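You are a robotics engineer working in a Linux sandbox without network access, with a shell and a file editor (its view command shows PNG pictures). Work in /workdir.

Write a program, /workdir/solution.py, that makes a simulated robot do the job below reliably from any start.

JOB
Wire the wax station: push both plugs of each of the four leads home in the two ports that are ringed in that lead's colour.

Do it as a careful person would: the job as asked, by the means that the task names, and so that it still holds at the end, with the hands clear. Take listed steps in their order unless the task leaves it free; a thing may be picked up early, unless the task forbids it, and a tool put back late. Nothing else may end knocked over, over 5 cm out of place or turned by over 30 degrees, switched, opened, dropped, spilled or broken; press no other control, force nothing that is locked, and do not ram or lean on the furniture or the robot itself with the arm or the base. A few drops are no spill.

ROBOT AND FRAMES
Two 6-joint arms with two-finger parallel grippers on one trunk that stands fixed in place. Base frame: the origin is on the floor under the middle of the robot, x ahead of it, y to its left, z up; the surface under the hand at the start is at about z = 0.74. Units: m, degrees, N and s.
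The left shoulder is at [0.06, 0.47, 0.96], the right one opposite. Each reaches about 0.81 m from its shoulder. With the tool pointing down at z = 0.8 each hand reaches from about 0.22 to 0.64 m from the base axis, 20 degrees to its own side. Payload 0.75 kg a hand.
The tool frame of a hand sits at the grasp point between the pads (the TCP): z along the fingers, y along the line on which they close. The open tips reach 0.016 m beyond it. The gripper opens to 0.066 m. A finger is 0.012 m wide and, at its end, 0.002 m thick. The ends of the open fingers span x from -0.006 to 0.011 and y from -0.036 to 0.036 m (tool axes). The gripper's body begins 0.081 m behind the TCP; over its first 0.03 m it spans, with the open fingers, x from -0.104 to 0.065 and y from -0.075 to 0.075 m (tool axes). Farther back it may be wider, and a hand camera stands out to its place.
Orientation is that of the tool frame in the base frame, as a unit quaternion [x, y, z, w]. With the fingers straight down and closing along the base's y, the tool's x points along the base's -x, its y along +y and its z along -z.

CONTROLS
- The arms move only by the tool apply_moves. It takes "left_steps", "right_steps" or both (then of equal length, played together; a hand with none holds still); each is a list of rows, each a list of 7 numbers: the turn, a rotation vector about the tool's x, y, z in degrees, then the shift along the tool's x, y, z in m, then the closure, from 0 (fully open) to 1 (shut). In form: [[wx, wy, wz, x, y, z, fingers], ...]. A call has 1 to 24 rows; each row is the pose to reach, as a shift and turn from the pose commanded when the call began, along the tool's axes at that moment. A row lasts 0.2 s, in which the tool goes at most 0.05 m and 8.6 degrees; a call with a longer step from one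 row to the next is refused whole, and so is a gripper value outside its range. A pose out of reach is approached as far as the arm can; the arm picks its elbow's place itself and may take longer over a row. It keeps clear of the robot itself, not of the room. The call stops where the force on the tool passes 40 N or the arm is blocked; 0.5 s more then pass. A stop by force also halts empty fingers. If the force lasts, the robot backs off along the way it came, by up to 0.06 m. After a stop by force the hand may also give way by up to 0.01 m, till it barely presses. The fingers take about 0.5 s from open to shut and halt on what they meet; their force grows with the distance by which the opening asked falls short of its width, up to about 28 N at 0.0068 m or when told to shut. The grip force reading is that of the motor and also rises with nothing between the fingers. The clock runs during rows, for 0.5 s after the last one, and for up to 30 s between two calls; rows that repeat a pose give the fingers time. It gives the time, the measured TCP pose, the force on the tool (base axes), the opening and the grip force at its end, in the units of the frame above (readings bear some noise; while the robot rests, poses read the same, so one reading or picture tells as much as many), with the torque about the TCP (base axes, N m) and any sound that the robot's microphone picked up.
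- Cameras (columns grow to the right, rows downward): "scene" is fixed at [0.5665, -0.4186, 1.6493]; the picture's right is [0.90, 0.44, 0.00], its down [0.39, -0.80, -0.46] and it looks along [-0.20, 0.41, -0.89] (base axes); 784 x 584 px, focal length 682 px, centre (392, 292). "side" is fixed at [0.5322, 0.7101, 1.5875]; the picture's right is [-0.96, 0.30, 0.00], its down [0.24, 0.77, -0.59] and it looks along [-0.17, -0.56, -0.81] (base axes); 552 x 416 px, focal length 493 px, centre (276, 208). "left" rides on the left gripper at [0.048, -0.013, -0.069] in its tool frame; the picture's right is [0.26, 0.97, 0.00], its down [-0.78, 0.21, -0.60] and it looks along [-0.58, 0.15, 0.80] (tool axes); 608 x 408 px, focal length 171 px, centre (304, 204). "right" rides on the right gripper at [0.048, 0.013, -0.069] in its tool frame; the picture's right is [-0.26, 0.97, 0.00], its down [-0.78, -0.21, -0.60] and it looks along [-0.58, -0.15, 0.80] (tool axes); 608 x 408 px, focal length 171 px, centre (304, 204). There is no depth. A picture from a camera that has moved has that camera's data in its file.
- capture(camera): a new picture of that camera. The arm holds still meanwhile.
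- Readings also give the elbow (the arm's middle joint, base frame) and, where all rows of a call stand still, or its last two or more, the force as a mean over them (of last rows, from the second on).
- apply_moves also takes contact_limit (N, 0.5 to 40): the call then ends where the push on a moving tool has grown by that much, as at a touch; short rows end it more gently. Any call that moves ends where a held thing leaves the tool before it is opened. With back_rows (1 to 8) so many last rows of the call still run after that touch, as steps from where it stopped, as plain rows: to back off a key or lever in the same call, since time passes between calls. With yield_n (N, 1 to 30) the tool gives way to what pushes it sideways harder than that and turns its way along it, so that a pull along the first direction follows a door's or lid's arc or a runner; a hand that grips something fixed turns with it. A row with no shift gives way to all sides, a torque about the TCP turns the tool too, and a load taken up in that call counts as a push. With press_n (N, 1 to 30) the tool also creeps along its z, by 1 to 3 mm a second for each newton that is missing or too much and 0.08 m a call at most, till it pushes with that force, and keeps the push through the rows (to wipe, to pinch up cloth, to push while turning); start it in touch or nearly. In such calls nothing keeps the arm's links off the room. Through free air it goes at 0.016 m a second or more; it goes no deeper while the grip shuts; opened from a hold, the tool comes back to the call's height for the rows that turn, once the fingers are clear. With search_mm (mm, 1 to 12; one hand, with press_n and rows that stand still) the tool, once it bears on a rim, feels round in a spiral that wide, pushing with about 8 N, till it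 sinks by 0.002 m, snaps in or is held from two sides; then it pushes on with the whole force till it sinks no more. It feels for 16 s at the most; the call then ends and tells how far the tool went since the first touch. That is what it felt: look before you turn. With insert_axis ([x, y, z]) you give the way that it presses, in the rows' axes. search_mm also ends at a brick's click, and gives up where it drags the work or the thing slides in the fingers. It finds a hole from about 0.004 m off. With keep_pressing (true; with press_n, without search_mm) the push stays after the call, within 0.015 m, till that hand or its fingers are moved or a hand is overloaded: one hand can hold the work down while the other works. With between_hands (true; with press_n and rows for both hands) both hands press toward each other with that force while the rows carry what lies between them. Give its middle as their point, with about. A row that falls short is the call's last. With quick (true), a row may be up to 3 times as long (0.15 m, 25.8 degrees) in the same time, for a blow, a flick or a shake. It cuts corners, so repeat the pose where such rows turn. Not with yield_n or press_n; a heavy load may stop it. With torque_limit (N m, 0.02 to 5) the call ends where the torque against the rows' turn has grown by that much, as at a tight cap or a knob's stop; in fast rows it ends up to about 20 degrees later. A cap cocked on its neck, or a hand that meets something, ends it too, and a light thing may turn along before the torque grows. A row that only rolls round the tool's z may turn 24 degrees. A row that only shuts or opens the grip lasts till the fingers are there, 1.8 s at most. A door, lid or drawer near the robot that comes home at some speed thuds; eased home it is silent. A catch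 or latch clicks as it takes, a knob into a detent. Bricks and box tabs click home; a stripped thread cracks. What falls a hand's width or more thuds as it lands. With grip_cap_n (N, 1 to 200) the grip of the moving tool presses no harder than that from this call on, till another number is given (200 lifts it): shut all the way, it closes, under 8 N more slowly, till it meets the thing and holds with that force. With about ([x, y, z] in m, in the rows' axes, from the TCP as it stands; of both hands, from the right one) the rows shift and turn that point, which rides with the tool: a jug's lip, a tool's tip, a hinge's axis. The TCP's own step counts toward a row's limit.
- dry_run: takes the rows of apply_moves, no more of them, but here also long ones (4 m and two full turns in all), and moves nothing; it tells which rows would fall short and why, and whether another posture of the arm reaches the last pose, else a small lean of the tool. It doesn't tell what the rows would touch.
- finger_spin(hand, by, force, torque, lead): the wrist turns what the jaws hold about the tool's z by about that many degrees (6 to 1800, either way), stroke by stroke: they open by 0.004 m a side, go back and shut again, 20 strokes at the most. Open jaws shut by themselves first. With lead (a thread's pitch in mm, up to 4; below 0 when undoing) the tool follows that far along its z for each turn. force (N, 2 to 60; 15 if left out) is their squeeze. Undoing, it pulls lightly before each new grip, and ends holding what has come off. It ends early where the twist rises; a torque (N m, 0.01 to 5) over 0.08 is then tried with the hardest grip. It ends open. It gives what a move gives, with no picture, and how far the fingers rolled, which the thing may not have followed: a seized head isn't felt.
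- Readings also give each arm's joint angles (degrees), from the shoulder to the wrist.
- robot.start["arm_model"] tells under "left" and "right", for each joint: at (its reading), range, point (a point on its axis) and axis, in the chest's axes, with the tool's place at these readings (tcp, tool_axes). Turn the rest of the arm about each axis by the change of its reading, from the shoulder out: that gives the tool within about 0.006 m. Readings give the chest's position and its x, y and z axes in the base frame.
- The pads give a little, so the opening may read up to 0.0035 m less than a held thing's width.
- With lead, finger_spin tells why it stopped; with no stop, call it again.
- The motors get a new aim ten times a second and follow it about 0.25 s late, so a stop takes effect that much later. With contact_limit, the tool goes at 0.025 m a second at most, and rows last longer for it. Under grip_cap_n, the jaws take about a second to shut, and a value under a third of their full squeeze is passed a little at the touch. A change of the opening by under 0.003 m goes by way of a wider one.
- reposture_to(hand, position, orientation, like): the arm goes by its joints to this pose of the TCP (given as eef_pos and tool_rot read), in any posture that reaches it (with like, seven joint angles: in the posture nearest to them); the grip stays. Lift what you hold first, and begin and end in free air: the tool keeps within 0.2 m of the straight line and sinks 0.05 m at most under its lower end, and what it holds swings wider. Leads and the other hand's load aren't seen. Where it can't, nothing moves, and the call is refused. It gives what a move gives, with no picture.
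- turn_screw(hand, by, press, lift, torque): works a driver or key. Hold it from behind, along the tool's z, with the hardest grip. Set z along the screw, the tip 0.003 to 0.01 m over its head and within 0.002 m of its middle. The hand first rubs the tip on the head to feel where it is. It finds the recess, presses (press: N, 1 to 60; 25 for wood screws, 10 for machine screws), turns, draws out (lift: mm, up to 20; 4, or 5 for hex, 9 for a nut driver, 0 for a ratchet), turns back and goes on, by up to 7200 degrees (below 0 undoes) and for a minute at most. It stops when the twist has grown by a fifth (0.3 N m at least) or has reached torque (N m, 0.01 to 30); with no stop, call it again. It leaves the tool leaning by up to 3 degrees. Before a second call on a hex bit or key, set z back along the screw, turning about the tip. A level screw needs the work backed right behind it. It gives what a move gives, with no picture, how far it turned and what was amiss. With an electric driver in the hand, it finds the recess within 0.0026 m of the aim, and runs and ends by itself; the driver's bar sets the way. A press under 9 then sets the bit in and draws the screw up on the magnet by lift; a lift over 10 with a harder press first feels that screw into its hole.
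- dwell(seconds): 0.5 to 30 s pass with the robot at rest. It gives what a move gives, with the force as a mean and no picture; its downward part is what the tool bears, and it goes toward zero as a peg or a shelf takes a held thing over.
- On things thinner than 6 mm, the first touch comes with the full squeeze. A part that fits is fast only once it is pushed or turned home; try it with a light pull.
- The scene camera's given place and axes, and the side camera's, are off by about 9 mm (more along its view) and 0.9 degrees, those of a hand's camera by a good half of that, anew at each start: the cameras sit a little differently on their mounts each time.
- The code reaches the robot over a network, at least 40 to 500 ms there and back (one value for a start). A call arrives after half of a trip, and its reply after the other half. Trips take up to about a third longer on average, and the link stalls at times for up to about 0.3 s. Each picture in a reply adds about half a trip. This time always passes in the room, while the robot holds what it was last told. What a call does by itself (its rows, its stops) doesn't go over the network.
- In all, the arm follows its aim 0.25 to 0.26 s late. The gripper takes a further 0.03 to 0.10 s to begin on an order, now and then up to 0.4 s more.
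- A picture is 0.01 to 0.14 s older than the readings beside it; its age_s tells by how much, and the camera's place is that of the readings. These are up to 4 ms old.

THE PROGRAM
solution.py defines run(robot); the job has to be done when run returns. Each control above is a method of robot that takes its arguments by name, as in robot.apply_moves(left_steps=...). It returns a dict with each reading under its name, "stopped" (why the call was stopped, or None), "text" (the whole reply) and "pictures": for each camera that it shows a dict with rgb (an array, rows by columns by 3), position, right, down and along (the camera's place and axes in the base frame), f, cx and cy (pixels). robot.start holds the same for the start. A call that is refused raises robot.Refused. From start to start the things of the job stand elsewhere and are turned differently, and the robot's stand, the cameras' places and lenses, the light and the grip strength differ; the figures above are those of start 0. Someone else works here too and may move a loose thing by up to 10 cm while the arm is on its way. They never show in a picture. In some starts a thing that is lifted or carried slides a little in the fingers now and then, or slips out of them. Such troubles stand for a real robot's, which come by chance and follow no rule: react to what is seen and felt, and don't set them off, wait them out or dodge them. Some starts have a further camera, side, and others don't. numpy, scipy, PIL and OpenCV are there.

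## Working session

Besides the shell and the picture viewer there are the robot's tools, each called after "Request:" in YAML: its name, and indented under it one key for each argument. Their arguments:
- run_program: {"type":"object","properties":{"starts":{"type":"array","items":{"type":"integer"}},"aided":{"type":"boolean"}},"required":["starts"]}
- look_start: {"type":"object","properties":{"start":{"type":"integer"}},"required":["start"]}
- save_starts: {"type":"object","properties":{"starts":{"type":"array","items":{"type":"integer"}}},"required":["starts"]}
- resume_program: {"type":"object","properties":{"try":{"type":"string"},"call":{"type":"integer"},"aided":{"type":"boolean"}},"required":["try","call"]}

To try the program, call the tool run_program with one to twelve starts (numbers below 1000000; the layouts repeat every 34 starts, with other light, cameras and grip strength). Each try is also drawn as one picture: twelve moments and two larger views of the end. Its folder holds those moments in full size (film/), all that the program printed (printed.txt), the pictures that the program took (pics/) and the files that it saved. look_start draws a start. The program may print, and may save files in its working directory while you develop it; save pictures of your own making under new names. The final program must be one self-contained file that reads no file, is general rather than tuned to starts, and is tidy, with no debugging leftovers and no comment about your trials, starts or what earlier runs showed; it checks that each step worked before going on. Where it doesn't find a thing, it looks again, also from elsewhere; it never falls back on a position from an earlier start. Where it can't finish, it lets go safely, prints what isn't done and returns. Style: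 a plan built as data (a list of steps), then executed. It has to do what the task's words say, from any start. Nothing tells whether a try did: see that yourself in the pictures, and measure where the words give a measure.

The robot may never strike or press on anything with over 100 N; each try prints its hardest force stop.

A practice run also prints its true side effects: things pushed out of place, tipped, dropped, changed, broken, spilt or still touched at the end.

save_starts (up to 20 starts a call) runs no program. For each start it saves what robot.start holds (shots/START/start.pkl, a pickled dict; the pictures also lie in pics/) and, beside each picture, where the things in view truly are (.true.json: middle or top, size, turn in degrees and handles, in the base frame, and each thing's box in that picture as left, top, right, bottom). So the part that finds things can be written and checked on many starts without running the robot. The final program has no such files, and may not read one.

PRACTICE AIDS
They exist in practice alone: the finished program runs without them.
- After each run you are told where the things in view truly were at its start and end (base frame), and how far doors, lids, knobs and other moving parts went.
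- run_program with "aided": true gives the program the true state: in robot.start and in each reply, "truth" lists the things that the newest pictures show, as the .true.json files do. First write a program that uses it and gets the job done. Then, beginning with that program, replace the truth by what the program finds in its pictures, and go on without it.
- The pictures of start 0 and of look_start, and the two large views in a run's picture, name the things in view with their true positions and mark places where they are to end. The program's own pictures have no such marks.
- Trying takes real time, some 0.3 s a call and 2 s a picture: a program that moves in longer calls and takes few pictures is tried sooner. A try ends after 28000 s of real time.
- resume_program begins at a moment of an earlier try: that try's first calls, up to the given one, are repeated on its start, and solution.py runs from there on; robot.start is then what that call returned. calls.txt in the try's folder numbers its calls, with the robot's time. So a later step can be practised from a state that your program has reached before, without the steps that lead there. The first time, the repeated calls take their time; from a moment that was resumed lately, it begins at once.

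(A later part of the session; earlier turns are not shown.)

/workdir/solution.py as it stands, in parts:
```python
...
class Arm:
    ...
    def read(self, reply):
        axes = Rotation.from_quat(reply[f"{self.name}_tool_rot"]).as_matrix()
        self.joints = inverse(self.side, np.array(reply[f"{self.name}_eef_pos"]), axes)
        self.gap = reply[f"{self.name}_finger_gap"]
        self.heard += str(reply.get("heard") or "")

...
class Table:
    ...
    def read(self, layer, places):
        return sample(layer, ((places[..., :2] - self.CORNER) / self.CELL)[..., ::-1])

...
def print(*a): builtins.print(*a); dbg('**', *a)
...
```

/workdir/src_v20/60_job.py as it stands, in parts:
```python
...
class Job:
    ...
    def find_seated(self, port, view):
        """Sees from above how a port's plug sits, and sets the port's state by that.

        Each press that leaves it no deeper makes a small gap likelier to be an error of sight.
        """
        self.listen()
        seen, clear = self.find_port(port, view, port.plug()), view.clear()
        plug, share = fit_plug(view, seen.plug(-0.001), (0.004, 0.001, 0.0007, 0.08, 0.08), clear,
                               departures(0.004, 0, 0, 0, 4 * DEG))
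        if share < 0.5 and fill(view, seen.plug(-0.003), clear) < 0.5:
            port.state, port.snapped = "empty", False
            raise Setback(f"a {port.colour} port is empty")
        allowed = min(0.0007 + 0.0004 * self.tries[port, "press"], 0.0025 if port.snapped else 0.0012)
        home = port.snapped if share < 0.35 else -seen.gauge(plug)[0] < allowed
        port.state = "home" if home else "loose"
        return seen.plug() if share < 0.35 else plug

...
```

View /workdir/dev/a.png

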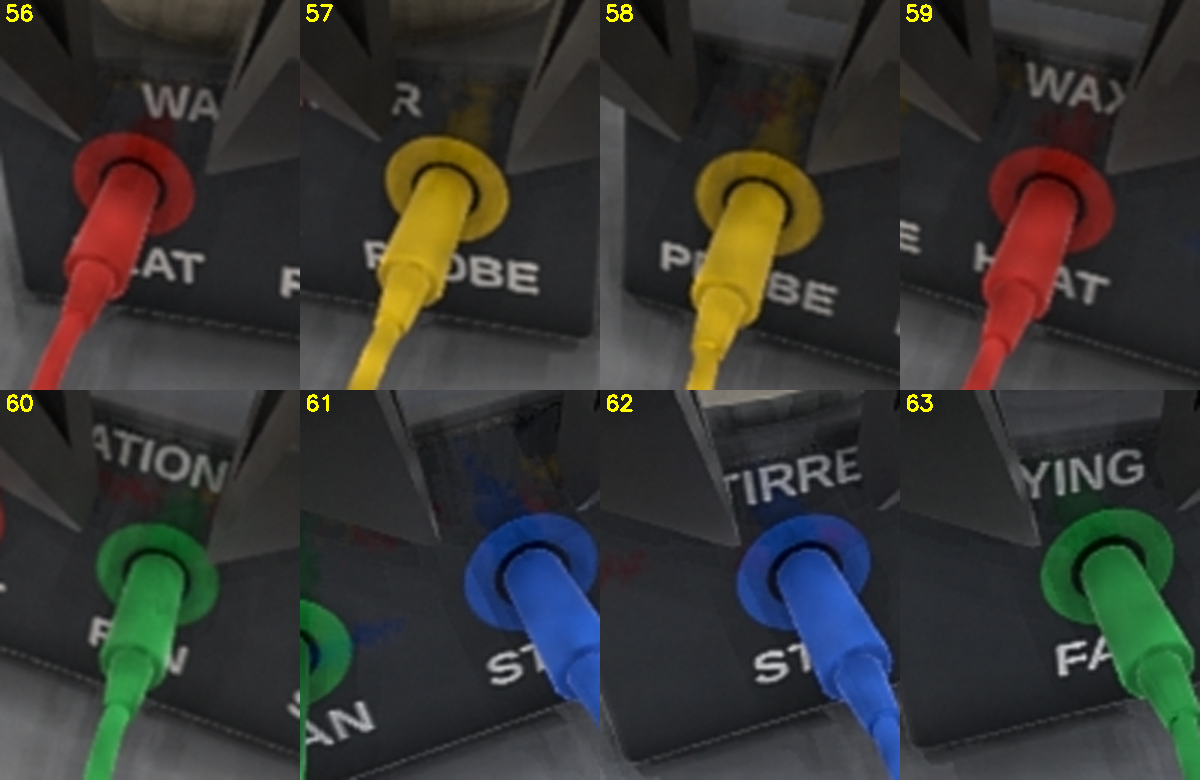

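```bash
cd /workdir && sed -i 's/allowed = min(0.0007 + 0.0004 \* self.tries\[port, "press"\]/allowed = min(0.0003 + 0.0005 * self.tries[port, "press"]/' src/60_job.py && grep -n "allowed = " src/60_job.py && cat src/30_vision.py
```

```text
355:        allowed = min(0.0003 + 0.0005 * self.tries[port, "press"], 0.0025 if port.snapped else 0.0012)


# ---------------------------------------------------------------- seeing

def sample(image, pixels):
    return ndimage.map_coordinates(image, [pixels[..., 1], pixels[..., 0]], order=1, mode="nearest")


class View:
    """A hand camera's picture, with the joint angles at which it was taken."""

    def __init__(self, arm, picture):
        self.arm, self.gap = arm, arm.gap
        self.rgb = picture["rgb"].astype(np.float32) / 255
        self.focal, self.middle = picture["f"], np.array([picture["cx"], picture["cy"]]) - 0.5
        place, turn = camera_mount(arm.side)
        axes = np.c_[picture["right"], picture["down"], picture["along"]] @ turn.T
        self.joints = inverse(arm.side, np.array(picture["position"]) - axes @ place, axes)
        hue, saturation, value = cv2.split(cv2.cvtColor(self.rgb, cv2.COLOR_RGB2HSV))
        hue = (hue + 60) % 360 - 60
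        vivid = (saturation > 0.42) & (saturation * value > 0.12)
        self.masks = {colour: vivid & (hue > low) & (hue < high) for colour, (low, high) in HUES.items()}
        self.locate()

    def locate(self):
        self.position, self.axes = camera_pose(self.arm.side, self.joints, self.arm.errors)

    def signal(self, colour, gamma=2.2):
        return self.rgb ** gamma @ np.float32(TINTS[colour])

    def body(self, colour, clear):
        """Where a thing of this colour may be: where it shows, and less surely behind fingers and leads."""
        return np.float32(np.maximum(self.masks[colour], 0.6 * np.max([1 - clear, *self.masks.values()], axis=0)))

    def project(self, points):
        local = (points - self.position) @ self.axes
        return self.middle + self.focal * local[..., :2] / np.maximum(local[..., 2:], 1e-3)

    def clear(self, fingers=(1, -1), plugs=(), margin=2):
        """Mask of the part of the picture that these fingers and plugs do not hide."""
        position, axes = self.arm.pose(self.joints)
        mask = np.zeros(self.rgb.shape[:2], np.uint8)
        mask[1:-1, 1:-1] = 1
        solids = [position + finger_points(self.gap, side) @ axes.T for side in fingers]
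        solids += [points for points in (plug.points(PLUG_WHOLE) for plug in plugs)
                   if ((points - self.position) @ self.axes[:, 2]).min() > 0.01]
        for points in solids:
            cv2.fillConvexPoly(mask, cv2.convexHull(np.int32(np.round(self.project(points)))), 0)
        return cv2.erode(mask, np.ones((2 * margin + 1,) * 2, np.uint8))

    def local_rays(self, pixels):
        flat = (pixels - self.middle) / self.focal
        return np.concatenate([flat, np.ones_like(flat[..., :1])], axis=-1)


def ellipse_through(points):
    """Middle and the matrix that maps the unit circle onto the ellipse."""
    middle, size, angle = cv2.fitEllipse(np.float32(points))
    return np.array(middle), about(Z, angle * DEG)[:2, :2] * np.array(size) / 2


def circle(count):
    angles = np.arange(count) * 2 * np.pi / count
    return np.c_[np.cos(angles), np.sin(angles)]


def ring_edges(signal, contour):
    """Sub-pixel points on the inner and outer edge of a whole ring, or None if it is no ring."""
    middle, shape = ellipse_through(contour)
    if not 4 < min(norm(shape.T)) <= max(norm(shape.T)) < 65:
        return None
    spokes, scale = circle(24) @ shape.T, np.linspace(0.25, 1.4, 47)
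    profile = sample(signal, middle + spokes[:, None] * scale[:, None])
    profile -= np.median(profile[:, (scale > 0.72) & (scale < 0.9)].max(axis=1)) / 2
    on, rows = profile > 0, np.arange(len(spokes))
    if on[:, 0].any() or on[:, -1].any() or not on.any(axis=1).all():
        return None
    first, last = on.argmax(axis=1), len(scale) - 1 - on[:, ::-1].argmax(axis=1)
    inner, outer = (scale[k] + (scale[k + step] - scale[k]) * profile[rows, k]
                    / (profile[rows, k] - profile[rows, k + step]) for k, step in ((first, -1), (last, 1)))
    edges = middle + spokes * np.array([inner, outer])[..., None]
    middle, shape = ellipse_through(edges[1])
    rough = norm((edges[1] - middle) @ np.linalg.pinv(shape).T).std()
    ratio = inner / outer
    return edges[:, ::2] if rough < 0.025 and 0.4 < np.median(ratio) < 0.7 and ratio.std() < 0.07 else None


@dataclass(eq=False)
class Sighting:
    """A ring in one picture: rays to its inner and outer edge, in the camera's axes."""
    side: int
    joints: np.ndarray
    focal: float
    colour: str
    rays: np.ndarray

    def place(self, errors):
        """Where the ring is, going by its apparent size."""
        rim = unit(self.rays[1])
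        distance = 2 * RING_RADII[1] / norm(rim - np.roll(rim, len(rim) // 2, axis=0)).max()
        position, axes = camera_pose(self.side, self.joints, errors)
        return position + distance * axes @ unit(rim.mean(axis=0))


def find_rings(view):
    for colour, mask in view.masks.items():
        signal = view.signal(colour)
        contours, tree = cv2.findContours(np.uint8(mask), cv2.RETR_CCOMP, cv2.CHAIN_APPROX_NONE)
        for k, contour in enumerate(contours):
            has_hole = tree[0, k, 2] >= 0 and tree[0, k, 3] < 0
            edges = ring_edges(signal, contour) if has_hole and len(contour) >= 24 else None
            if edges is not None:
                yield Sighting(view.arm.side, view.joints, view.focal, colour, view.local_rays(edges))


@dataclass(eq=False)
class Port:
    """A port. Its state is "empty", "loose" or "home" as last seen, or calls for an inspection:
    at once if it is "unsure", at the end if it is "pushed"."""
    colour: str
    position: np.ndarray
    axis: np.ndarray = field(default_factory=X.copy)
    sightings: list = field(default_factory=list)
    state: str = "empty"
    snapped: bool = False

    @property
    def filled(self):
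        return self.state != "empty"

    def plug(self, depth=0.0):
        """A plug in line with the port, its front at this depth behind the face."""
        return Plug(self.colour, self.position + (depth - PLUG_HALF) * self.axis, frame_along(self.axis))

    def gauge(self, plug):
        """How deep a plug's front is behind the face, and its offset from the port's axis."""
        offset = plug.centre + PLUG_HALF * plug.axes[:, 0] - self.position
        return offset @ self.axis, offset - offset @ self.axis * self.axis


class Row:
    """The row of ports, and the calibration of the arms on their rings."""

    def __init__(self, arms):
        self.arms, self.ports, self.strays = arms, [], []
        self.table, self.inward, self.blur = 0.74, X, 0.2

    def note(self, view):
        self.strays += find_rings(view)

    def discover(self):
        """Takes the two best attested places of each colour as its ports; tells if all are found."""
        ports = []
        for colour in HUES:
            places = np.array([s.place(self.arms[s.side].errors) for s in self.strays if s.colour == colour])
            places = places.reshape(-1, 3)
            places = places[abs(places[:, 2] - self.table - PORT_HEIGHT) < 0.05]
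            for _ in range(2):
                near = norm(places[:, None] - places) < 0.05
                if near.sum(axis=1).max(initial=0) < 2:
                    return False
                ports.append(Port(colour, np.median(places[near[near.sum(axis=1).argmax()]], axis=0)))
                places = places[norm(places - ports[-1].position) > 0.08]
        self.ports = sorted(ports, key=lambda port: -port.position[1])
        return True

    def free(self, colour):
        return [port for port in self.ports if port.colour == colour and not port.filled]

    def seated(self, colour):
        return [port.plug() for port in self.ports if port.colour == colour and port.filled]

    def distance(self, plug):
        """How far a plug is in front of the ports."""
        return (self.ports[0].position - plug.centre) @ self.inward

    def aside(self, position):
        """How far a place is to the left of the middle of the row."""
        return position[..., 1] - (self.ports[0].position[1] + self.ports[-1].position[1]) / 2

    def outer(self, ports):
        return max(ports, key=lambda port: abs(self.aside(port.position)))

    def calibrate(self, reach=0.02):
        """Fits the ports' places and the arms' errors to the edges of all rings seen."""
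        for sighting in list(self.strays):
            place = sighting.place(self.arms[sighting.side].errors)
            for port in self.ports:
                if port.colour == sighting.colour and not port.filled and norm(port.position - place) < reach:
                    port.sightings.append(sighting)
                    self.strays.remove(sighting)
                    break
        owner, seen = zip(*[(k, s) for k, port in enumerate(self.ports) for s in port.sightings])
        owner, count = np.array(owner), len(self.ports)
        sides, joints, focal, rays = (np.array([getattr(s, name) for s in seen])
                                      for name in ("side", "joints", "focal", "rays"))
        spread = np.r_[np.array([1, 1.5, 1.5, 3, 3, 3]) * DEG, [0.004] * 3, [0.5 * DEG] * 3]

        def unpack(x):
            return dict(zip(self.arms, x[:24].reshape(2, 12))), x[24:-1].reshape(count, 4), x[-1]

        def row_yaw(places):
            return -np.arctan(np.polyfit(places[:, 1], places[:, 0], 1)[0])

        def misfit(x):
            errors, places, blur = unpack(x)
            origin, world = np.zeros((len(seen), 3)), np.zeros_like(rays)
            for side in self.arms:
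                own = sides == side
                origin[own], axes = camera_pose(side, joints[own], errors[side])
                world[own] = rays[own] @ transposed(axes)[:, None]
            normal = about(Z, places[owner, 3])[:, None, None, :, 0]
            centre = (places[owner, :3] - origin)[:, None, None]
            facing = (world * normal).sum(axis=-1)
            depth = (centre * normal).sum(axis=-1) / facing
            hits = world * depth[..., None] - centre
            radial = unit(hits - hits.mean(axis=2, keepdims=True))
            scale = focal[:, None, None] / depth * facing / norm(np.cross(np.cross(normal, radial), world))
            pixels = ((hits * radial).sum(axis=-1) - RING_RADII[:, None]) * abs(scale) + np.array([[blur], [-blur]])
            return np.r_[(pixels / (1 + (pixels / 0.8) ** 2) ** 0.25).ravel(), x[:24] / np.tile(spread, 2),
                         np.diff(places[:, 2]) / 0.0004, (places[:, 3] - row_yaw(places)) / DEG, blur / 0.3]

        start = np.r_[np.ravel([arm.errors for arm in self.arms.values()]),
                      np.ravel([[*port.position, heading(port.axis)] for port in self.ports]), self.blur]
        errors, places, self.blur = unpack(least_squares(misfit, start, x_scale="jac", ftol=1e-5, max_nfev=25).x)
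        for side, arm in self.arms.items():
            arm.errors = errors[side]
        for port, place in zip(self.ports, places):
            port.position, port.axis = place[:3], about(Z, place[3])[:, 0]
        self.table, self.inward = places[:, 2].mean() - PORT_HEIGHT, about(Z, row_yaw(places))[:, 0]


def barrel(*sections):
    """Points on circles round the x axis, each given by its place on the axis and its radius."""
    return np.vstack([np.c_[np.full(32, place), radius * circle(32)] for place, radius in sections])


PLUG_BODY = barrel((-PLUG_HALF, PLUG_RADIUS), (PLUG_HALF, PLUG_RADIUS))
PLUG_BOOT = barrel((-PLUG_HALF, 0.0045), (-PLUG_HALF - BOOT_LENGTH, 0.003))
PLUG_WHOLE = np.vstack([PLUG_BODY, PLUG_BOOT, barrel((PLUG_HALF + 0.014, 0.002))])


def outline(solid, pixels, count):
    """Evenly spaced points of a convex solid on its outline in a picture, with the outward normals."""
    corner = cv2.convexHull(np.float32(pixels), returnPoints=False)[:, 0]
    following = np.roll(corner, -1)
    sides = pixels[following] - pixels[corner]
    way = np.r_[0, np.cumsum(norm(sides))]
    edge, share = np.divmod(np.interp(np.arange(count) * way[-1] / count, way, np.arange(len(way))), 1)
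    edge = edge.astype(int)
    points = solid[corner[edge]] + share[:, None] * (solid[following[edge]] - solid[corner[edge]])
    return points, unit(sides[edge][:, ::-1] * [1, -1])


def depth_inside(corners, pixels):
    """How far pixels lie inside the convex hull of corners; negative outside."""
    hull = cv2.convexHull(np.float32(corners))
    return np.array([cv2.pointPolygonTest(hull, (float(u), float(v)), True) for u, v in pixels])


def trace(signal, pixels, normals, reach):
    """How far along each normal the signal falls most steeply, and by how much."""
    steps = np.arange(-reach - 2, reach + 2.1, 0.25)
    profile = sample(signal, pixels[:, None] + normals[:, None] * steps[:, None])
    fall = -ndimage.gaussian_filter1d(profile, 2.5, axis=1, order=1, mode="nearest") * 10
    beyond = np.roll(profile, -8, axis=1).clip(0)
    score = (fall - beyond) * (1 - 0.4 * (steps / reach) ** 2)
    peak = (fall >= np.roll(fall, 1, axis=1)) & (fall >= np.roll(fall, -1, axis=1)) & (abs(steps) <= reach)
    best = np.where(peak, score, -9).argmax(axis=1).clip(1, len(steps) - 2)
    rows = np.arange(len(pixels))
    before, top, after = (fall[rows, best + k] for k in (-1, 0, 1))
    offset = steps[best] + 0.125 * np.clip((after - before) / np.maximum(2 * top - before - after, 1e-6), -1, 1)
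    return offset, np.where(peak[rows, best], top - beyond[rows, best], 0)


def robust_step(x, slope, miss, trust, reach):
    """Gauss-Newton step on edge distances in pixels, for unknowns with a standard normal prior."""
    weight = trust / (1 + (miss / (0.3 * reach)) ** 2) ** 2
    return x + np.linalg.solve(slope * weight @ slope.T + np.eye(len(x)), slope * weight @ miss - x)


@dataclass(eq=False)
class Plug:
    """The middle of a plug's body, and its axes with x towards the pin."""
    colour: str
    centre: np.ndarray
    axes: np.ndarray
    fresh: bool = True

    def moved(self, position, axes):
        return Plug(self.colour, position + axes @ self.centre, axes @ self.axes)

    def seen_from(self, position, axes):
        return self.moved(-axes.T @ position, axes.T)

    def points(self, solid):
        return self.centre + solid @ self.axes.T

    def resembles(self, other):
        return self.colour == other.colour and norm(self.centre[:2] - other.centre[:2]) < 0.025


def fit_plug(view, guess, spread, clear, starts=((0, 0, 0, 0, 0),), reaches=(6, 4, 2.5, 2, 2)):
    """Fits a plug's outline to the clear part of a picture; gives it and the share of outline found.

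    spread is the uncertainty of the guess: along its three axes, then in turn about its y and z.
    starts are the departures from the guess, in the same terms, from which the fit is tried.
    """
    signal, spread = view.signal(guess.colour, gamma=1.4), np.array(spread)

    def place(x):
        return Plug(guess.colour, (x * spread)[:3], rot(np.r_[0, (x * spread)[3:]])).moved(guess.centre, guess.axes)

    def show(x, solid):
        return view.project(place(x).points(solid))

    def fit(x):
        for reach in reaches:
            body, boot = show(x, PLUG_BODY), show(x, PLUG_BOOT)
            (on_body, body_out), (on_boot, boot_out) = outline(PLUG_BODY, body, 64), outline(PLUG_BOOT, boot, 24)
            keep = np.r_[depth_inside(boot, show(x, on_body)) < -1.5,
                         (depth_inside(body, show(x, on_boot)) < -1.5) & (on_boot[:, 0] > PLUG_BOOT[-1, 0] + 0.001)]
            points, normals = np.r_[on_body, on_boot], np.r_[body_out, boot_out]
            keep &= sample(clear, show(x, points)) > 0
            if keep.sum() < 20:
                return -np.inf, 0.0, x
            points, normals = points[keep], normals[keep]
            offset, strength = trace(signal, show(x, points), normals, reach)
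            edges, trust = show(x, points) + offset[:, None] * normals, np.clip(strength / 0.04 - 0.5, 0, 1)
            for _ in range(3):
                pixels = show(x, points)
                miss = ((edges - pixels) * normals).sum(axis=1)
                slope = np.array([((show(x + 1e-3 * e, points) - pixels) * normals).sum(axis=1) for e in np.eye(5)])
                x = robust_step(x, slope * 1e3, miss, trust, reach)
        found = float(np.mean(trust * np.exp(-(miss / 1.2) ** 2)))
        return found - 0.004 * x @ x, found, x

    _, found, x = max((fit(np.array(start) / spread) for start in starts), key=lambda result: result[0])
    return place(x), found


def patch(along, across):
    """Points that fill a rectangle given in millimetres, on both sides of a plug's axis."""
    half = lattice(*(np.arange(a, b + 0.1, 1.5) for a, b in (along, across))) / 1000
    return np.r_[half, half * [1, -1]]


def colour_share(view, layer, plug, points):
    """Mean of a layer of the picture over points along and beside a plug's axis, as it faces the camera."""
    axis, ray = plug.axes[..., 0], unit(plug.centre - view.position)
    side = np.cross(axis, ray)
    cap = PLUG_RADIUS * abs((axis * ray).sum(axis=-1)) / np.maximum(norm(side), 0.3)
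    along = points[:, 0] + cap[..., None] * np.clip(points[:, 0] / PLUG_HALF, -1, 1) * 0.75
    offsets = along[..., None] * axis[..., None, :] + points[:, 1:] * unit(side)[..., None, :]
    return sample(layer, view.project(plug.centre[..., None, :] + offsets)).mean(axis=-1)


PLUG_FILL, BOOT_FILL = patch((-12, 12), (0.75, 5.25))[::2], patch((-22, -16), (1, 1))
PLUG_SURROUND = [(patch((-12, 12), (7.5, 9))[::2], 0.8), (patch((16, 19), (1.5, 4.5)), 0.4),
                 (patch((-20, -15.5), (5.5, 7)), 0.3)]


def fill(view, plug, clear):
    """How much of a plug's body shows its colour; what is hidden counts in part."""
    return colour_share(view, view.body(plug.colour, clear), plug, PLUG_FILL)


def fit_raised_plug(view, guess, clear):
    """Like fit_plug, for a plug that may rest on other leads: it first tries poses far and wide."""
    own, body = cv2.blur(np.float32(view.masks[guess.colour]), (3, 3)), view.body(guess.colour, clear)
    random, size = np.random.default_rng(0), np.array([0.008, 0.008, 0.008, 0.3, 0.25])
    best, results = np.array([[0, 0, 0.008, 0, 0]]), []
    for count, shrink in ((3000, 1), (1500, 0.3), (1500, 0.12)):
        x = best[np.arange(count) % len(best)] + shrink * size * random.standard_normal((count, 5))
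        x[:, 2] = np.maximum(x[:, 2], PLUG_HALF * abs(x[:, 3]) - 0.001)
        plugs = Plug(guess.colour, guess.points(x[:, :3]), guess.axes @ rot(np.c_[np.zeros(count), x[:, 3:]]))
        score = colour_share(view, body, plugs, PLUG_FILL) + 0.2 * colour_share(view, body, plugs, BOOT_FILL)
        score -= sum(weight * colour_share(view, own, plugs, points) for points, weight in PLUG_SURROUND)
        order = np.argsort(-score)[:30]
        best = x[order]
    for k in order[::5]:
        start = Plug(guess.colour, plugs.centre[k], plugs.axes[k])
        results.append(fit_plug(view, start, (0.003, 0.003, 0.003, 0.12, 0.1), clear, reaches=(4, 2.5, 2)))
    return max(results, key=lambda result: result[1])


def fit_loose_plug(view, guess, clear, **options):
    """Fits a plug at the guessed height and, if that fits poorly, raised.

    Gives a list of the fits, each with how surely it shows a plug rather than a loop of lead.
    """
    def judged(plug, share):
        return plug, share * np.clip((fill(view, plug, clear) - 0.5) / 0.35, 0, 1)

    fits = [judged(*fit_plug(view, guess, (0.004, 0.004, 0.0018, 0.06, 0.12), clear, **options))]
    if fits[0][1] < 0.8 and max(fill(view, plug, clear) for plug in (guess, fits[0][0])) > 0.6:
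        plug, share = fit_raised_plug(view, guess, clear)
        fits.append(judged(plug, share - 0.08))
    return fits


def ring_offset(view, port, clear):
    """How far a port truly lies from its reckoned place, within its face, from the arcs in view."""
    across = frame_along(port.axis)[:, 1:].T
    spokes = np.r_[circle(48), circle(48)] @ across
    radii, outward = np.repeat(RING_RADII, 48)[:, None], np.repeat([-1e-4, 1e-4], 48)[:, None]
    points = port.position + radii * spokes
    pixels = view.project(points)
    tangent = view.project(points + 1e-4 * np.cross(port.axis, spokes)) - pixels
    normals = unit(tangent[:, ::-1] * [1, -1])
    normals *= np.sign(((view.project(points + outward * spokes) - pixels) * normals).sum(axis=1))[:, None]
    offset, strength = trace(view.signal(port.colour), pixels, normals, 4)
    trust = np.clip(strength / 0.02 - 0.5, 0, 1) * (sample(clear, pixels) > 0)
    slope = np.array([((view.project(points + 0.001 * way) - pixels) * normals).sum(axis=1) for way in across])
    x = np.zeros(2)
    for reach in (8, 5, 3, 2, 2):
        x = robust_step(x, slope, offset - x @ slope, trust, reach)
    return 0.001 * x @ across
```

```bash
cd /workdir && cp -r src src_v21 && cat src/*.py > solution.py && python3 -c "
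import ast,sys
s=open('solution.py').read(); ast.parse(s)
print(len(s.splitlines()), max(map(len,s.splitlines())))
" && grep -n "open(\|pickle\|truth\|hook\|debug" solution.py; python3 -m pyflakes solution.py 2>&1 | head; md5sum solution.py; df -h . | tail -1
```

```text
1527 120
935:    """How far a plug has to be carried back along its own lead, which hooks all that lies across that part."""
1162:        A plug that has towed towards the middle of the row is laid down: on its way back it would hook other leads.
python3.13: No module named pyflakes
25f10f3519c1e147a835a277d56d7e69  solution.py
/dev/vda        252G  5.0G   77G   7% /
```

Request:
run_program:
  starts: [205,206,208,209,210,211,212,213,214,216,218,220]

```text
start 205: the program ran to its end; ended at 594 s after 298 calls; force stops 0; side effects: none; picture: runs/021_start205/film.png
truly, at the start (base frame, m): green lead middle [0.286, -0.113, 0.743]; green plug middle [0.243, 0.129, 0.746], turned -170.0 degrees; green plug middle [0.33, -0.355, 0.746], turned 11.0 degrees; red lead middle [0.296, 0.093, 0.743]; red plug middle [0.27, 0.338, 0.746], turned -174.0 degrees; red plug middle [0.323, -0.151, 0.746], turned 7.0 degrees; blue lead middle [0.479, -0.103, 0.742]; blue plug middle [0.497, 0.142, 0.746], turned 173.0 degrees; blue plug middle [0.461, -0.349, 0.746], turned -3.0 degrees; yellow lead middle [0.437, 0.189, 0.743]; yellow plug middle [0.425, 0.437, 0.746], turned 3.0 degrees; yellow plug middle [0.448, -0.059, 0.746], turned -178.0 degrees
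truly, at the end (base frame, m): green lead middle [0.396, -0.145, 0.769]; green plug middle [0.496, 0.022, 0.785], turned 91.0 degrees; green plug middle [0.496, -0.3, 0.785], turned 91.0 degrees; red lead middle [0.383, 0.213, 0.763]; red plug middle [0.495, 0.079, 0.786], turned 80.0 degrees; blue lead middle [0.371, -0.091, 0.761]; blue plug middle [0.496, -0.034, 0.785], turned -91.0 degrees; blue plug middle [0.496, -0.17, 0.785], turned 89.0 degrees; yellow lead middle [0.379, 0.201, 0.761]; yellow plug middle [0.498, 0.29, 0.785], turned 92.0 degrees; yellow plug middle [0.498, 0.134, 0.785], turned -90.0 degrees
Blue plug, right hand: seat it.
Blue plug, right hand: seat it.
Yellow plug, left hand: seat it.
Yellow plug, left hand: seat it.
Green plug, right hand: seat it.
Green plug, right hand: seat it.
Red plug, left hand: seat it.
Red plug, left hand: seat it.
Done: all eight plugs are home.

start 206: the program ran to its end; ended at 635 s after 281 calls; force stops 0; side effects: none; picture: runs/021_start206/film.png
truly, at the start (base frame, m): green lead middle [0.262, -0.05, 0.743]; green plug middle [0.288, 0.195, 0.746], turned 173.0 degrees; green plug middle [0.237, -0.294, 0.746], turned -5.0 degrees; red lead middle [0.431, 0.279, 0.743]; red plug middle [0.393, 0.522, 0.746], turned -171.0 degrees; red plug middle [0.471, 0.037, 0.746], turned 10.0 degrees; blue lead middle [0.32, 0.001, 0.742]; blue plug middle [0.354, 0.245, 0.746], turned 170.0 degrees; blue plug middle [0.287, -0.242, 0.746], turned -7.0 degrees; yellow lead middle [0.402, 0.141, 0.743]; yellow plug middle [0.371, 0.387, 0.746], turned 8.0 degrees; yellow plug middle [0.432, -0.105, 0.746], turned -174.0 degrees
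truly, at the end (base frame, m): green lead middle [0.395, -0.143, 0.768]; green plug middle [0.496, 0.022, 0.786], turned -96.0 degrees; green plug middle [0.495, -0.3, 0.786], turned -83.0 degrees; red lead middle [0.386, 0.225, 0.762]; red plug middle [0.496, 0.35, 0.785], turned 90.0 degrees; red plug middle [0.496, 0.078, 0.785], turned -90.0 degrees; blue lead middle [0.373, -0.118, 0.76]; blue plug middle [0.496, -0.034, 0.785], turned -95.0 degrees; blue plug middle [0.496, -0.17, 0.786], turned -84.0 degrees; yellow lead middle [0.373, 0.213, 0.759]; yellow plug middle [0.498, 0.29, 0.785], turned 92.0 degrees; yellow plug middle [0.498, 0.134, 0.785], turned -90.0 degrees
Red plug, left hand: seat it.
Red plug, left hand: seat it.
Yellow plug, left hand: seat it.
Yellow plug, left hand: seat it.
Blue plug, right hand: seat it.
Blue plug, right hand: seat it.
Green plug, right hand: seat it.
Green plug, right hand: seat it.
Done: all eight plugs are home.

start 208: the program ran to its end; ended at 936 s after 444 calls; force stops 0; side effects: none; picture: runs/021_start208/film.png
truly, at the start (base frame, m): green lead middle [0.203, -0.085, 0.743]; green plug middle [0.208, 0.16, 0.746], turned 178.0 degrees; green plug middle [0.2, -0.331, 0.746], turned 0.0 degrees; red lead middle [0.389, 0.236, 0.743]; red plug middle [0.381, 0.482, 0.746], turned -179.0 degrees; red plug middle [0.399, -0.009, 0.746], turned 3.0 degrees; blue lead middle [0.323, -0.075, 0.743]; blue plug middle [0.322, 0.17, 0.747], turned -167.0 degrees; blue plug middle [0.325, -0.321, 0.746], turned 1.0 degrees; yellow lead middle [0.319, 0.098, 0.743]; yellow plug middle [0.381, 0.339, 0.746], turned -13.0 degrees; yellow plug middle [0.255, -0.141, 0.746], turned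 165.0 degrees
truly, at the end (base frame, m): green lead middle [0.345, -0.146, 0.768]; green plug middle [0.445, 0.021, 0.786], turned -103.0 degrees; green plug middle [0.446, -0.3, 0.786], turned 81.0 degrees; red lead middle [0.335, 0.212, 0.76]; red plug middle [0.446, 0.35, 0.785], turned 93.0 degrees; red plug middle [0.446, 0.078, 0.785], turned -141.0 degrees; blue lead middle [0.322, -0.114, 0.76]; blue plug middle [0.446, -0.034, 0.785], turned -93.0 degrees; blue plug middle [0.446, -0.17, 0.785], turned 83.0 degrees; yellow lead middle [0.35, 0.251, 0.759]; yellow plug middle [0.448, 0.29, 0.785], turned 92.0 degrees; yellow plug middle [0.448, 0.134, 0.785], turned 90.0 degrees
Blue plug, right hand: seat it.
Blue plug, right hand: seat it.
Yellow plug, left hand: seat it.
Yellow plug, left hand: seat it.
Step 'hover' failed: the plug lies otherwise than it seemed.
Yellow plug, left hand: lay it.
Step 'grasp' failed: the fingers did not close on the plug alone.
Yellow plug, left hand: seat it.
Red plug, left hand: seat it.
Red plug, left hand: seat it.
Green plug, right hand: seat it.
Green plug, right hand: seat it.
Green plug, right hand: seat it.
Green plug, right hand: seat it.
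Green plug, right hand: lay it.
Green plug, right hand: seat it.
Done: all eight plugs are home.

start 209: the program ran to its end; ended at 583 s after 302 calls; force stops 0; side effects: none; picture: runs/021_start209/film.png
truly, at the start (base frame, m): green lead middle [0.34, 0.077, 0.743]; green plug middle [0.35, 0.323, 0.746], turned 178.0 degrees; green plug middle [0.335, -0.168, 0.746], turned 3.0 degrees; red lead middle [0.317, 0.214, 0.744]; red plug middle [0.247, 0.443, 0.746], turned -171.0 degrees; red plug middle [0.475, 0.05, 0.747], turned 54.0 degrees; blue lead middle [0.454, 0.037, 0.742]; blue plug middle [0.465, 0.282, 0.746], turned 174.0 degrees; blue plug middle [0.443, -0.209, 0.746], turned -1.0 degrees; yellow lead middle [0.429, 0.236, 0.743]; yellow plug middle [0.424, 0.484, 0.746], turned 1.0 degrees; yellow plug middle [0.432, -0.012, 0.746], turned -180.0 degrees
truly, at the end (base frame, m): green lead middle [0.396, -0.143, 0.767]; green plug middle [0.496, 0.022, 0.785], turned 106.0 degrees; green plug middle [0.496, -0.3, 0.785], turned 88.0 degrees; red lead middle [0.385, 0.21, 0.761]; red plug middle [0.495, 0.35, 0.786], turned -149.0 degrees; red plug middle [0.496, 0.078, 0.785], turned 91.0 degrees; blue lead middle [0.372, -0.117, 0.761]; blue plug middle [0.496, -0.034, 0.785], turned -89.0 degrees; blue plug middle [0.495, -0.17, 0.786], turned 81.0 degrees; yellow lead middle [0.371, 0.216, 0.763]; yellow plug middle [0.498, 0.29, 0.785], turned 96.0 degrees; yellow plug middle [0.498, 0.134, 0.785], turned -90.0 degrees
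Red plug, left hand: seat it.
Red plug, left hand: seat it.
Blue plug, right hand: seat it.
Blue plug, right hand: seat it.
Yellow plug, left hand: seat it.
Yellow plug, left hand: seat it.
Green plug, right hand: seat it.
Green plug, right hand: seat it.
Done: all eight plugs are home.

start 210: the program ran to its end; ended at 912 s after 394 calls; force stops 0; side effects: none; picture: runs/021_start210/film.png
truly, at the start (base frame, m): green lead middle [0.379, -0.064, 0.743]; green plug middle [0.438, 0.173, 0.746], turned -13.0 degrees; green plug middle [0.318, -0.3, 0.746], turned 170.0 degrees; red lead middle [0.381, 0.23, 0.743]; red plug middle [0.344, 0.473, 0.746], turned -172.0 degrees; red plug middle [0.42, -0.012, 0.747], turned 5.0 degrees; blue lead middle [0.366, -0.011, 0.742]; blue plug middle [0.375, 0.234, 0.746], turned 0.0 degrees; blue plug middle [0.357, -0.255, 0.746], turned -8.0 degrees; yellow lead middle [0.479, 0.078, 0.743]; yellow plug middle [0.484, 0.326, 0.746], turned -1.0 degrees; yellow plug middle [0.472, -0.17, 0.746], turned 178.0 degrees
truly, at the end (base frame, m): green lead middle [0.397, -0.145, 0.767]; green plug middle [0.495, 0.021, 0.785], turned 96.0 degrees; green plug middle [0.496, -0.3, 0.785], turned 89.0 degrees; red lead middle [0.385, 0.21, 0.76]; red plug middle [0.496, 0.35, 0.785], turned 93.0 degrees; red plug middle [0.496, 0.078, 0.785], turned -97.0 degrees; blue lead middle [0.379, -0.14, 0.762]; blue plug middle [0.496, -0.034, 0.785], turned -89.0 degrees; blue plug middle [0.496, -0.17, 0.785], turned -89.0 degrees; yellow lead middle [0.376, 0.229, 0.77]; yellow plug middle [0.498, 0.134, 0.785], turned 89.0 degrees; yellow plug middle [0.498, 0.29, 0.785], turned -90.0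 degrees
Yellow plug, right hand: lay it.
Yellow plug, left hand: lay it.
Yellow plug, left hand: seat it.
Yellow plug, left hand: seat it.
Red plug, left hand: seat it.
Red plug, left hand: seat it.
Blue plug, right hand: seat it.
Blue plug, right hand: seat it.
Green plug, right hand: lay it.
Green plug, right hand: seat it.
Green plug, right hand: seat it.
Step 'inspect' failed: a blue plug is loose.
Blue plug, right hand: seat it.
Step 'inspect' failed: a blue plug is loose.
Blue plug, right hand: seat it.
Done: all eight plugs are home.

start 211: the program ran to its end; ended at 650 s after 322 calls; force stops 0; side effects: none; picture: runs/021_start211/film.png
truly, at the start (base frame, m): green lead middle [0.294, 0.015, 0.744]; green plug middle [0.263, 0.258, 0.746], turned 8.0 degrees; green plug middle [0.313, -0.23, 0.746], turned -177.0 degrees; red lead middle [0.302, 0.2, 0.742]; red plug middle [0.323, 0.434, 0.746], turned 19.0 degrees; red plug middle [0.281, -0.03, 0.746], turned -166.0 degrees; blue lead middle [0.418, -0.086, 0.742]; blue plug middle [0.481, 0.15, 0.746], turned 164.0 degrees; blue plug middle [0.359, -0.322, 0.746], turned -13.0 degrees; yellow lead middle [0.421, 0.081, 0.744]; yellow plug middle [0.396, 0.328, 0.746], turned -176.0 degrees; yellow plug middle [0.463, -0.162, 0.746], turned 13.0 degrees
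truly, at the end (base frame, m): green lead middle [0.396, -0.144, 0.768]; green plug middle [0.495, 0.022, 0.786], turned 140.0 degrees; green plug middle [0.496, -0.3, 0.786], turned 40.0 degrees; red lead middle [0.396, 0.195, 0.758]; red plug middle [0.496, 0.35, 0.785], turned 90.0 degrees; red plug middle [0.496, 0.078, 0.785], turned -87.0 degrees; blue lead middle [0.373, -0.108, 0.759]; blue plug middle [0.496, -0.034, 0.785], turned -88.0 degrees; blue plug middle [0.496, -0.17, 0.785], turned 93.0 degrees; yellow lead middle [0.373, 0.21, 0.762]; yellow plug middle [0.498, 0.29, 0.785], turned 90.0 degrees; yellow plug middle [0.498, 0.134, 0.785], turned 90.0 degrees
Blue plug, right hand: seat it.
Blue plug, right hand: seat it.
Yellow plug, left hand: seat it.
Yellow plug, left hand: seat it.
Red plug, left hand: seat it.
Red plug, left hand: lay it.
Red plug, left hand: seat it.
Green plug, right hand: seat it.
Green plug, right hand: seat it.
Done: all eight plugs are home.

start 212: the program ran to its end; ended at 682 s after 364 calls; force stops 0; side effects: none; picture: runs/021_start212/film.png
truly, at the start (base frame, m): green lead middle [0.381, 0.18, 0.743]; green plug middle [0.408, 0.424, 0.746], turned 172.0 degrees; green plug middle [0.339, -0.062, 0.746], turned -8.0 degrees; red lead middle [0.389, 0.264, 0.744]; red plug middle [0.387, 0.504, 0.746], turned 174.0 degrees; red plug middle [0.482, 0.055, 0.746], turned 45.0 degrees; blue lead middle [0.501, -0.018, 0.742]; blue plug middle [0.539, 0.225, 0.746], turned 169.0 degrees; blue plug middle [0.464, -0.261, 0.746], turned -8.0 degrees; yellow lead middle [0.515, 0.333, 0.743]; yellow plug middle [0.515, 0.581, 0.746], turned 0.0 degrees; yellow plug middle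 [0.513, 0.085, 0.746], turned 179.0 degrees
truly, at the end (base frame, m): green lead middle [0.459, -0.024, 0.766]; green plug middle [0.545, 0.123, 0.785], turned 82.0 degrees; green plug middle [0.546, -0.2, 0.785], turned 89.0 degrees; red lead middle [0.449, 0.285, 0.763]; red plug middle [0.545, 0.45, 0.785], turned -91.0 degrees; red plug middle [0.545, 0.178, 0.786], turned -87.0 degrees; blue lead middle [0.421, -0.016, 0.761]; blue plug middle [0.546, 0.066, 0.785], turned -91.0 degrees; blue plug middle [0.546, -0.07, 0.785], turned -50.0 degrees; yellow lead middle [0.453, 0.262, 0.772]; yellow plug middle [0.548, 0.39, 0.785], turned -87.0 degrees; yellow plug middle [0.548, 0.234, 0.785], turned -90.0 degrees
Blue plug, right hand: seat it.
Yellow plug, left hand: seat it.
Yellow plug, left hand: seat it.
Blue plug, left hand: seat it.
Red plug, left hand: seat it.
Red plug, left hand: seat it.
Step 'inspect' failed: a red plug is loose.
Red plug, left hand: seat it.
Green plug, left hand: seat it.
Green plug, right hand: lay it.
Green plug, right hand: seat it.
Step 'inspect' failed: a green plug is loose.
Green plug, right hand: seat it.
Done: all eight plugs are home.

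start 213: the program ran to its end; ended at 836 s after 346 calls; force stops 0; side effects: none; picture: runs/021_start213/film.png
truly, at the start (base frame, m): green lead middle [0.305, -0.126, 0.743]; green plug middle [0.266, 0.117, 0.746], turned -171.0 degrees; green plug middle [0.346, -0.368, 0.746], turned 10.0 degrees; red lead middle [0.346, 0.064, 0.744]; red plug middle [0.323, 0.308, 0.746], turned -172.0 degrees; red plug middle [0.385, -0.177, 0.746], turned 11.0 degrees; blue lead middle [0.456, -0.109, 0.742]; blue plug middle [0.452, 0.137, 0.746], turned 179.0 degrees; blue plug middle [0.461, -0.355, 0.746], turned 2.0 degrees; yellow lead middle [0.379, 0.02, 0.743]; yellow plug middle [0.426, 0.263, 0.746], turned -11.0 degrees; yellow plug middle [0.327, -0.222, 0.746], turned 169.0 degrees
truly, at the end (base frame, m): green lead middle [0.396, -0.144, 0.77]; green plug middle [0.495, 0.022, 0.786], turned 97.0 degrees; green plug middle [0.496, -0.3, 0.786], turned 85.0 degrees; red lead middle [0.383, 0.213, 0.762]; red plug middle [0.496, 0.35, 0.785], turned 79.0 degrees; red plug middle [0.496, 0.078, 0.785], turned 101.0 degrees; blue lead middle [0.372, -0.111, 0.76]; blue plug middle [0.495, -0.034, 0.786], turned -109.0 degrees; blue plug middle [0.495, -0.17, 0.785], turned 78.0 degrees; yellow lead middle [0.38, 0.197, 0.76]; yellow plug middle [0.498, 0.29, 0.785], turned 80.0 degrees; yellow plug middle [0.498, 0.134, 0.785], turned -91.0 degrees
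Blue plug, left hand: lay it.
Blue plug, right hand: seat it.
Blue plug, right hand: seat it.
Green plug, right hand: seat it.
Green plug, right hand: seat it.
Yellow plug, left hand: seat it.
Yellow plug, left hand: lay it.
Yellow plug, left hand: seat it.
Red plug, left hand: lay it.
Red plug, left hand: seat it.
Red plug, left hand: seat it.
Done: all eight plugs are home.

start 214: the program ran to its end; ended at 678 s after 326 calls; force stops 0; side effects: none; picture: runs/021_start214/film.png
truly, at the start (base frame, m): green lead middle [0.268, 0.056, 0.743]; green plug middle [0.251, 0.301, 0.746], turned -176.0 degrees; green plug middle [0.286, -0.189, 0.746], turned 5.0 degrees; red lead middle [0.397, 0.076, 0.744]; red plug middle [0.363, 0.32, 0.746], turned -175.0 degrees; red plug middle [0.461, -0.16, 0.746], turned 20.0 degrees; blue lead middle [0.41, 0.011, 0.742]; blue plug middle [0.448, 0.25, 0.746], turned 173.0 degrees; blue plug middle [0.362, -0.227, 0.746], turned -6.0 degrees; yellow lead middle [0.418, 0.163, 0.744]; yellow plug middle [0.376, 0.404, 0.746], turned 9.0 degrees; yellow plug middle [0.395, -0.079, 0.747], turned -180.0 degrees
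truly, at the end (base frame, m): green lead middle [0.394, -0.144, 0.771]; green plug middle [0.495, 0.021, 0.786], turned 101.0 degrees; green plug middle [0.495, -0.3, 0.786], turned 75.0 degrees; red lead middle [0.386, 0.211, 0.762]; red plug middle [0.496, 0.35, 0.785], turned 90.0 degrees; red plug middle [0.496, 0.078, 0.785], turned 90.0 degrees; blue lead middle [0.372, -0.118, 0.761]; blue plug middle [0.495, -0.034, 0.786], turned -92.0 degrees; blue plug middle [0.495, -0.17, 0.785], turned 71.0 degrees; yellow lead middle [0.372, 0.229, 0.766]; yellow plug middle [0.498, 0.29, 0.785], turned -101.0 degrees; yellow plug middle [0.498, 0.134, 0.785], turned -90.0 degrees
Red plug, left hand: seat it.
Blue plug, right hand: seat it.
Red plug, right hand: lay it.
Red plug, left hand: seat it.
Blue plug, right hand: lay it.
Step 'grasp' failed: the fingers did not close on the plug alone.
Blue plug, right hand: seat it.
Yellow plug, left hand: seat it.
Yellow plug, left hand: seat it.
Green plug, right hand: seat it.
Green plug, right hand: seat it.
Done: all eight plugs are home.

start 216: the program ran to its end; ended at 706 s after 322 calls; force stops 0; side effects: none; picture: runs/021_start216/film.png
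truly, at the start (base frame, m): green lead middle [0.238, -0.062, 0.743]; green plug middle [0.238, 0.184, 0.746], turned 180.0 degrees; green plug middle [0.239, -0.308, 0.746], turned 1.0 degrees; red lead middle [0.3, 0.162, 0.743]; red plug middle [0.294, 0.408, 0.746], turned -179.0 degrees; red plug middle [0.307, -0.083, 0.746], turned 2.0 degrees; blue lead middle [0.408, -0.085, 0.743]; blue plug middle [0.424, 0.161, 0.747], turned -13.0 degrees; blue plug middle [0.39, -0.33, 0.746], turned 175.0 degrees; yellow lead middle [0.447, 0.197, 0.743]; yellow plug middle [0.496, 0.44, 0.746], turned -11.0 degrees; yellow plug middle [0.395, -0.046, 0.746], turned 168.0 degrees
truly, at the end (base frame, m): green lead middle [0.397, -0.142, 0.762]; green plug middle [0.495, 0.022, 0.786], turned 119.0 degrees; green plug middle [0.495, -0.3, 0.786], turned -68.0 degrees; red lead middle [0.385, 0.211, 0.761]; red plug middle [0.495, 0.35, 0.786], turned 99.0 degrees; red plug middle [0.496, 0.078, 0.785], turned 90.0 degrees; blue lead middle [0.446, -0.027, 0.762]; blue plug middle [0.495, -0.032, 0.785], turned -97.0 degrees; blue plug middle [0.495, -0.17, 0.785], turned 80.0 degrees; yellow lead middle [0.397, 0.178, 0.759]; yellow plug middle [0.498, 0.29, 0.785], turned 91.0 degrees; yellow plug middle [0.498, 0.134, 0.785], turned 91.0 degrees
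Yellow plug, right hand: lay it.
Yellow plug, left hand: seat it.
Yellow plug, left hand: seat it.
Blue plug, right hand: seat it.
Blue plug, left hand: seat it.
Red plug, left hand: seat it.
Red plug, left hand: seat it.
Green plug, right hand: seat it.
Green plug, right hand: seat it.
Done: all eight plugs are home.

start 218: the program ran to its end; ended at 688 s after 354 calls; force stops 0; side effects: none; picture: runs/021_start218/film.png
truly, at the start (base frame, m): green lead middle [0.299, 0.065, 0.743]; green plug middle [0.274, 0.309, 0.746], turned -174.0 degrees; green plug middle [0.327, -0.179, 0.746], turned 7.0 degrees; red lead middle [0.321, 0.217, 0.743]; red plug middle [0.335, 0.462, 0.746], turned 176.0 degrees; red plug middle [0.319, -0.028, 0.746], turned 4.0 degrees; blue lead middle [0.376, 0.016, 0.742]; blue plug middle [0.379, 0.257, 0.746], turned 5.0 degrees; blue plug middle [0.373, -0.223, 0.746], turned -171.0 degrees; yellow lead middle [0.359, 0.104, 0.744]; yellow plug middle [0.347, 0.352, 0.746], turned 175.0 degrees; yellow plug middle [0.395, -0.141, 0.746], turned 6.0 degrees
truly, at the end (base frame, m): green lead middle [0.395, -0.094, 0.768]; green plug middle [0.495, 0.072, 0.786], turned -96.0 degrees; green plug middle [0.496, -0.25, 0.785], turned 8.0 degrees; red lead middle [0.386, 0.26, 0.761]; red plug middle [0.495, 0.4, 0.785], turned 93.0 degrees; red plug middle [0.496, 0.128, 0.785], turned 88.0 degrees; blue lead middle [0.373, -0.063, 0.759]; blue plug middle [0.495, 0.016, 0.786], turned -116.0 degrees; blue plug middle [0.496, -0.12, 0.785], turned 87.0 degrees; yellow lead middle [0.407, 0.285, 0.763]; yellow plug middle [0.498, 0.34, 0.785], turned -93.0 degrees; yellow plug middle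 [0.498, 0.184, 0.785], turned 91.0 degrees
Blue plug, right hand: seat it.
Blue plug, right hand: seat it.
Yellow plug, left hand: seat it.
Yellow plug, left hand: seat it.
Red plug, left hand: seat it.
Step 'inspect' failed: a red plug is loose.
Red plug, left hand: seat it.
Red plug, left hand: seat it.
Green plug, right hand: seat it.
Green plug, left hand: seat it.
Step 'let_go' failed: the left arm stopped in row 1 (left hand): the arm was blocked; the commanded pose is now the measured one.
Step 'inspect' failed: a yellow plug is loose.
Yellow plug, left hand: seat it.
Done: all eight plugs are home.

start 220: the program ran to its end; ended at 1437 s after 618 calls; force stops 0; side effects: none; picture: runs/021_start220/film.png
truly, at the start (base frame, m): green lead middle [0.378, 0.066, 0.743]; green plug middle [0.441, 0.304, 0.746], turned 165.0 degrees; green plug middle [0.317, -0.172, 0.746], turned -14.0 degrees; red lead middle [0.287, 0.15, 0.743]; red plug middle [0.263, 0.395, 0.746], turned -175.0 degrees; red plug middle [0.313, -0.094, 0.746], turned 6.0 degrees; blue lead middle [0.402, -0.011, 0.743]; blue plug middle [0.452, 0.227, 0.747], turned 175.0 degrees; blue plug middle [0.347, -0.249, 0.746], turned -13.0 degrees; yellow lead middle [0.465, 0.196, 0.743]; yellow plug middle [0.504, 0.44, 0.746], turned -11.0 degrees; yellow plug middle [0.421, -0.047, 0.746], turned 169.0 degrees
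truly, at the end (base frame, m): green lead middle [0.414, -0.154, 0.759]; green plug middle [0.496, 0.022, 0.785], turned 91.0 degrees; green plug middle [0.496, -0.3, 0.785], turned 88.0 degrees; red lead middle [0.387, 0.212, 0.756]; red plug middle [0.496, 0.35, 0.785], turned 91.0 degrees; red plug middle [0.496, 0.078, 0.784], turned 95.0 degrees; blue lead middle [0.41, -0.054, 0.764]; blue plug middle [0.495, -0.033, 0.785], turned -93.0 degrees; blue plug middle [0.496, -0.17, 0.785], turned 92.0 degrees; yellow lead middle [0.447, 0.136, 0.779]; yellow plug middle [0.497, 0.29, 0.785], turned -89.0 degrees; yellow plug middle [0.498, 0.134, 0.785], turned -90.0 degrees
Yellow plug, left hand: seat it.
Step 'inspect' failed: a yellow port is empty.
Yellow plug, left hand: lay it.
Yellow plug, left hand: lay it.
Yellow plug, left hand: seat it.
Yellow plug, left hand: seat it.
Red plug, left hand: seat it.
Red plug, left hand: seat it.
Green plug, right hand: seat it.
Green plug, right hand: seat it.
Blue plug, left hand: lay it.
Blue plug, right hand: seat it.
Blue plug, left hand: seat it.
Step 'inspect' failed: a red plug is loose.
Red plug, left hand: seat it.
Step 'inspect' failed: a green plug is loose.
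Green plug, left hand: seat it.
Step 'inspect' failed: a green plug is loose.
Green plug, left hand: seat it.
Step 'inspect' failed: a green plug is loose.
Step 'inspect' failed: a blue port is empty.
Green plug, left hand: seat it.
Step 'hover' failed: a green port is empty.
Blue plug, right hand: seat it.
Green plug, right hand: lay it.
Green plug, right hand: lay it.
Green plug, right hand: seat it.
Done: all eight plugs are home.
```

```bash
cd /workdir && cat dev/ends.py | head -20; ls runs/021_start205 runs/021_start205/pics | tail -22; python3 dev/ends.py 021
```

```text
"""ends.py batch: last film frames side by side"""
import sys,glob,cv2,numpy as np
ims=[]
for d in sorted(glob.glob(f'/workdir/runs/{sys.argv[1]}_*'),key=lambda s:int(s.split('start')[-1])):
    f=sorted(glob.glob(d+'/film/*.png'))[-1]; im=cv2.imread(f); h,w=im.shape[:2]
    im=cv2.resize(im,(400,int(400*h/w)),interpolation=cv2.INTER_AREA); im=cv2.copyMakeBorder(im,0,max(0,310-im.shape[0]),0,0,0)[:310]
    cv2.putText(im,d.split('start')[-1],(5,20),0,0.7,(0,255,255),2); ims.append(im)
while len(ims)%4: ims.append(0*ims[0])
cv2.imwrite('/workdir/dev/a.png',np.vstack([np.hstack(ims[i:i+4]) for i in range(0,len(ims),4)]))
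290_left.json
290_left.png
298_left.json
298_left.png
314_left.json
314_left.png
317_left.json
317_left.png
319_left.json
319_left.png
322_left.json
322_left.png
324_left.json
324_left.png
326_left.json
326_left.png
329_right.json
329_right.png
331_right.json
331_right.png
333_right.json
333_right.png
```

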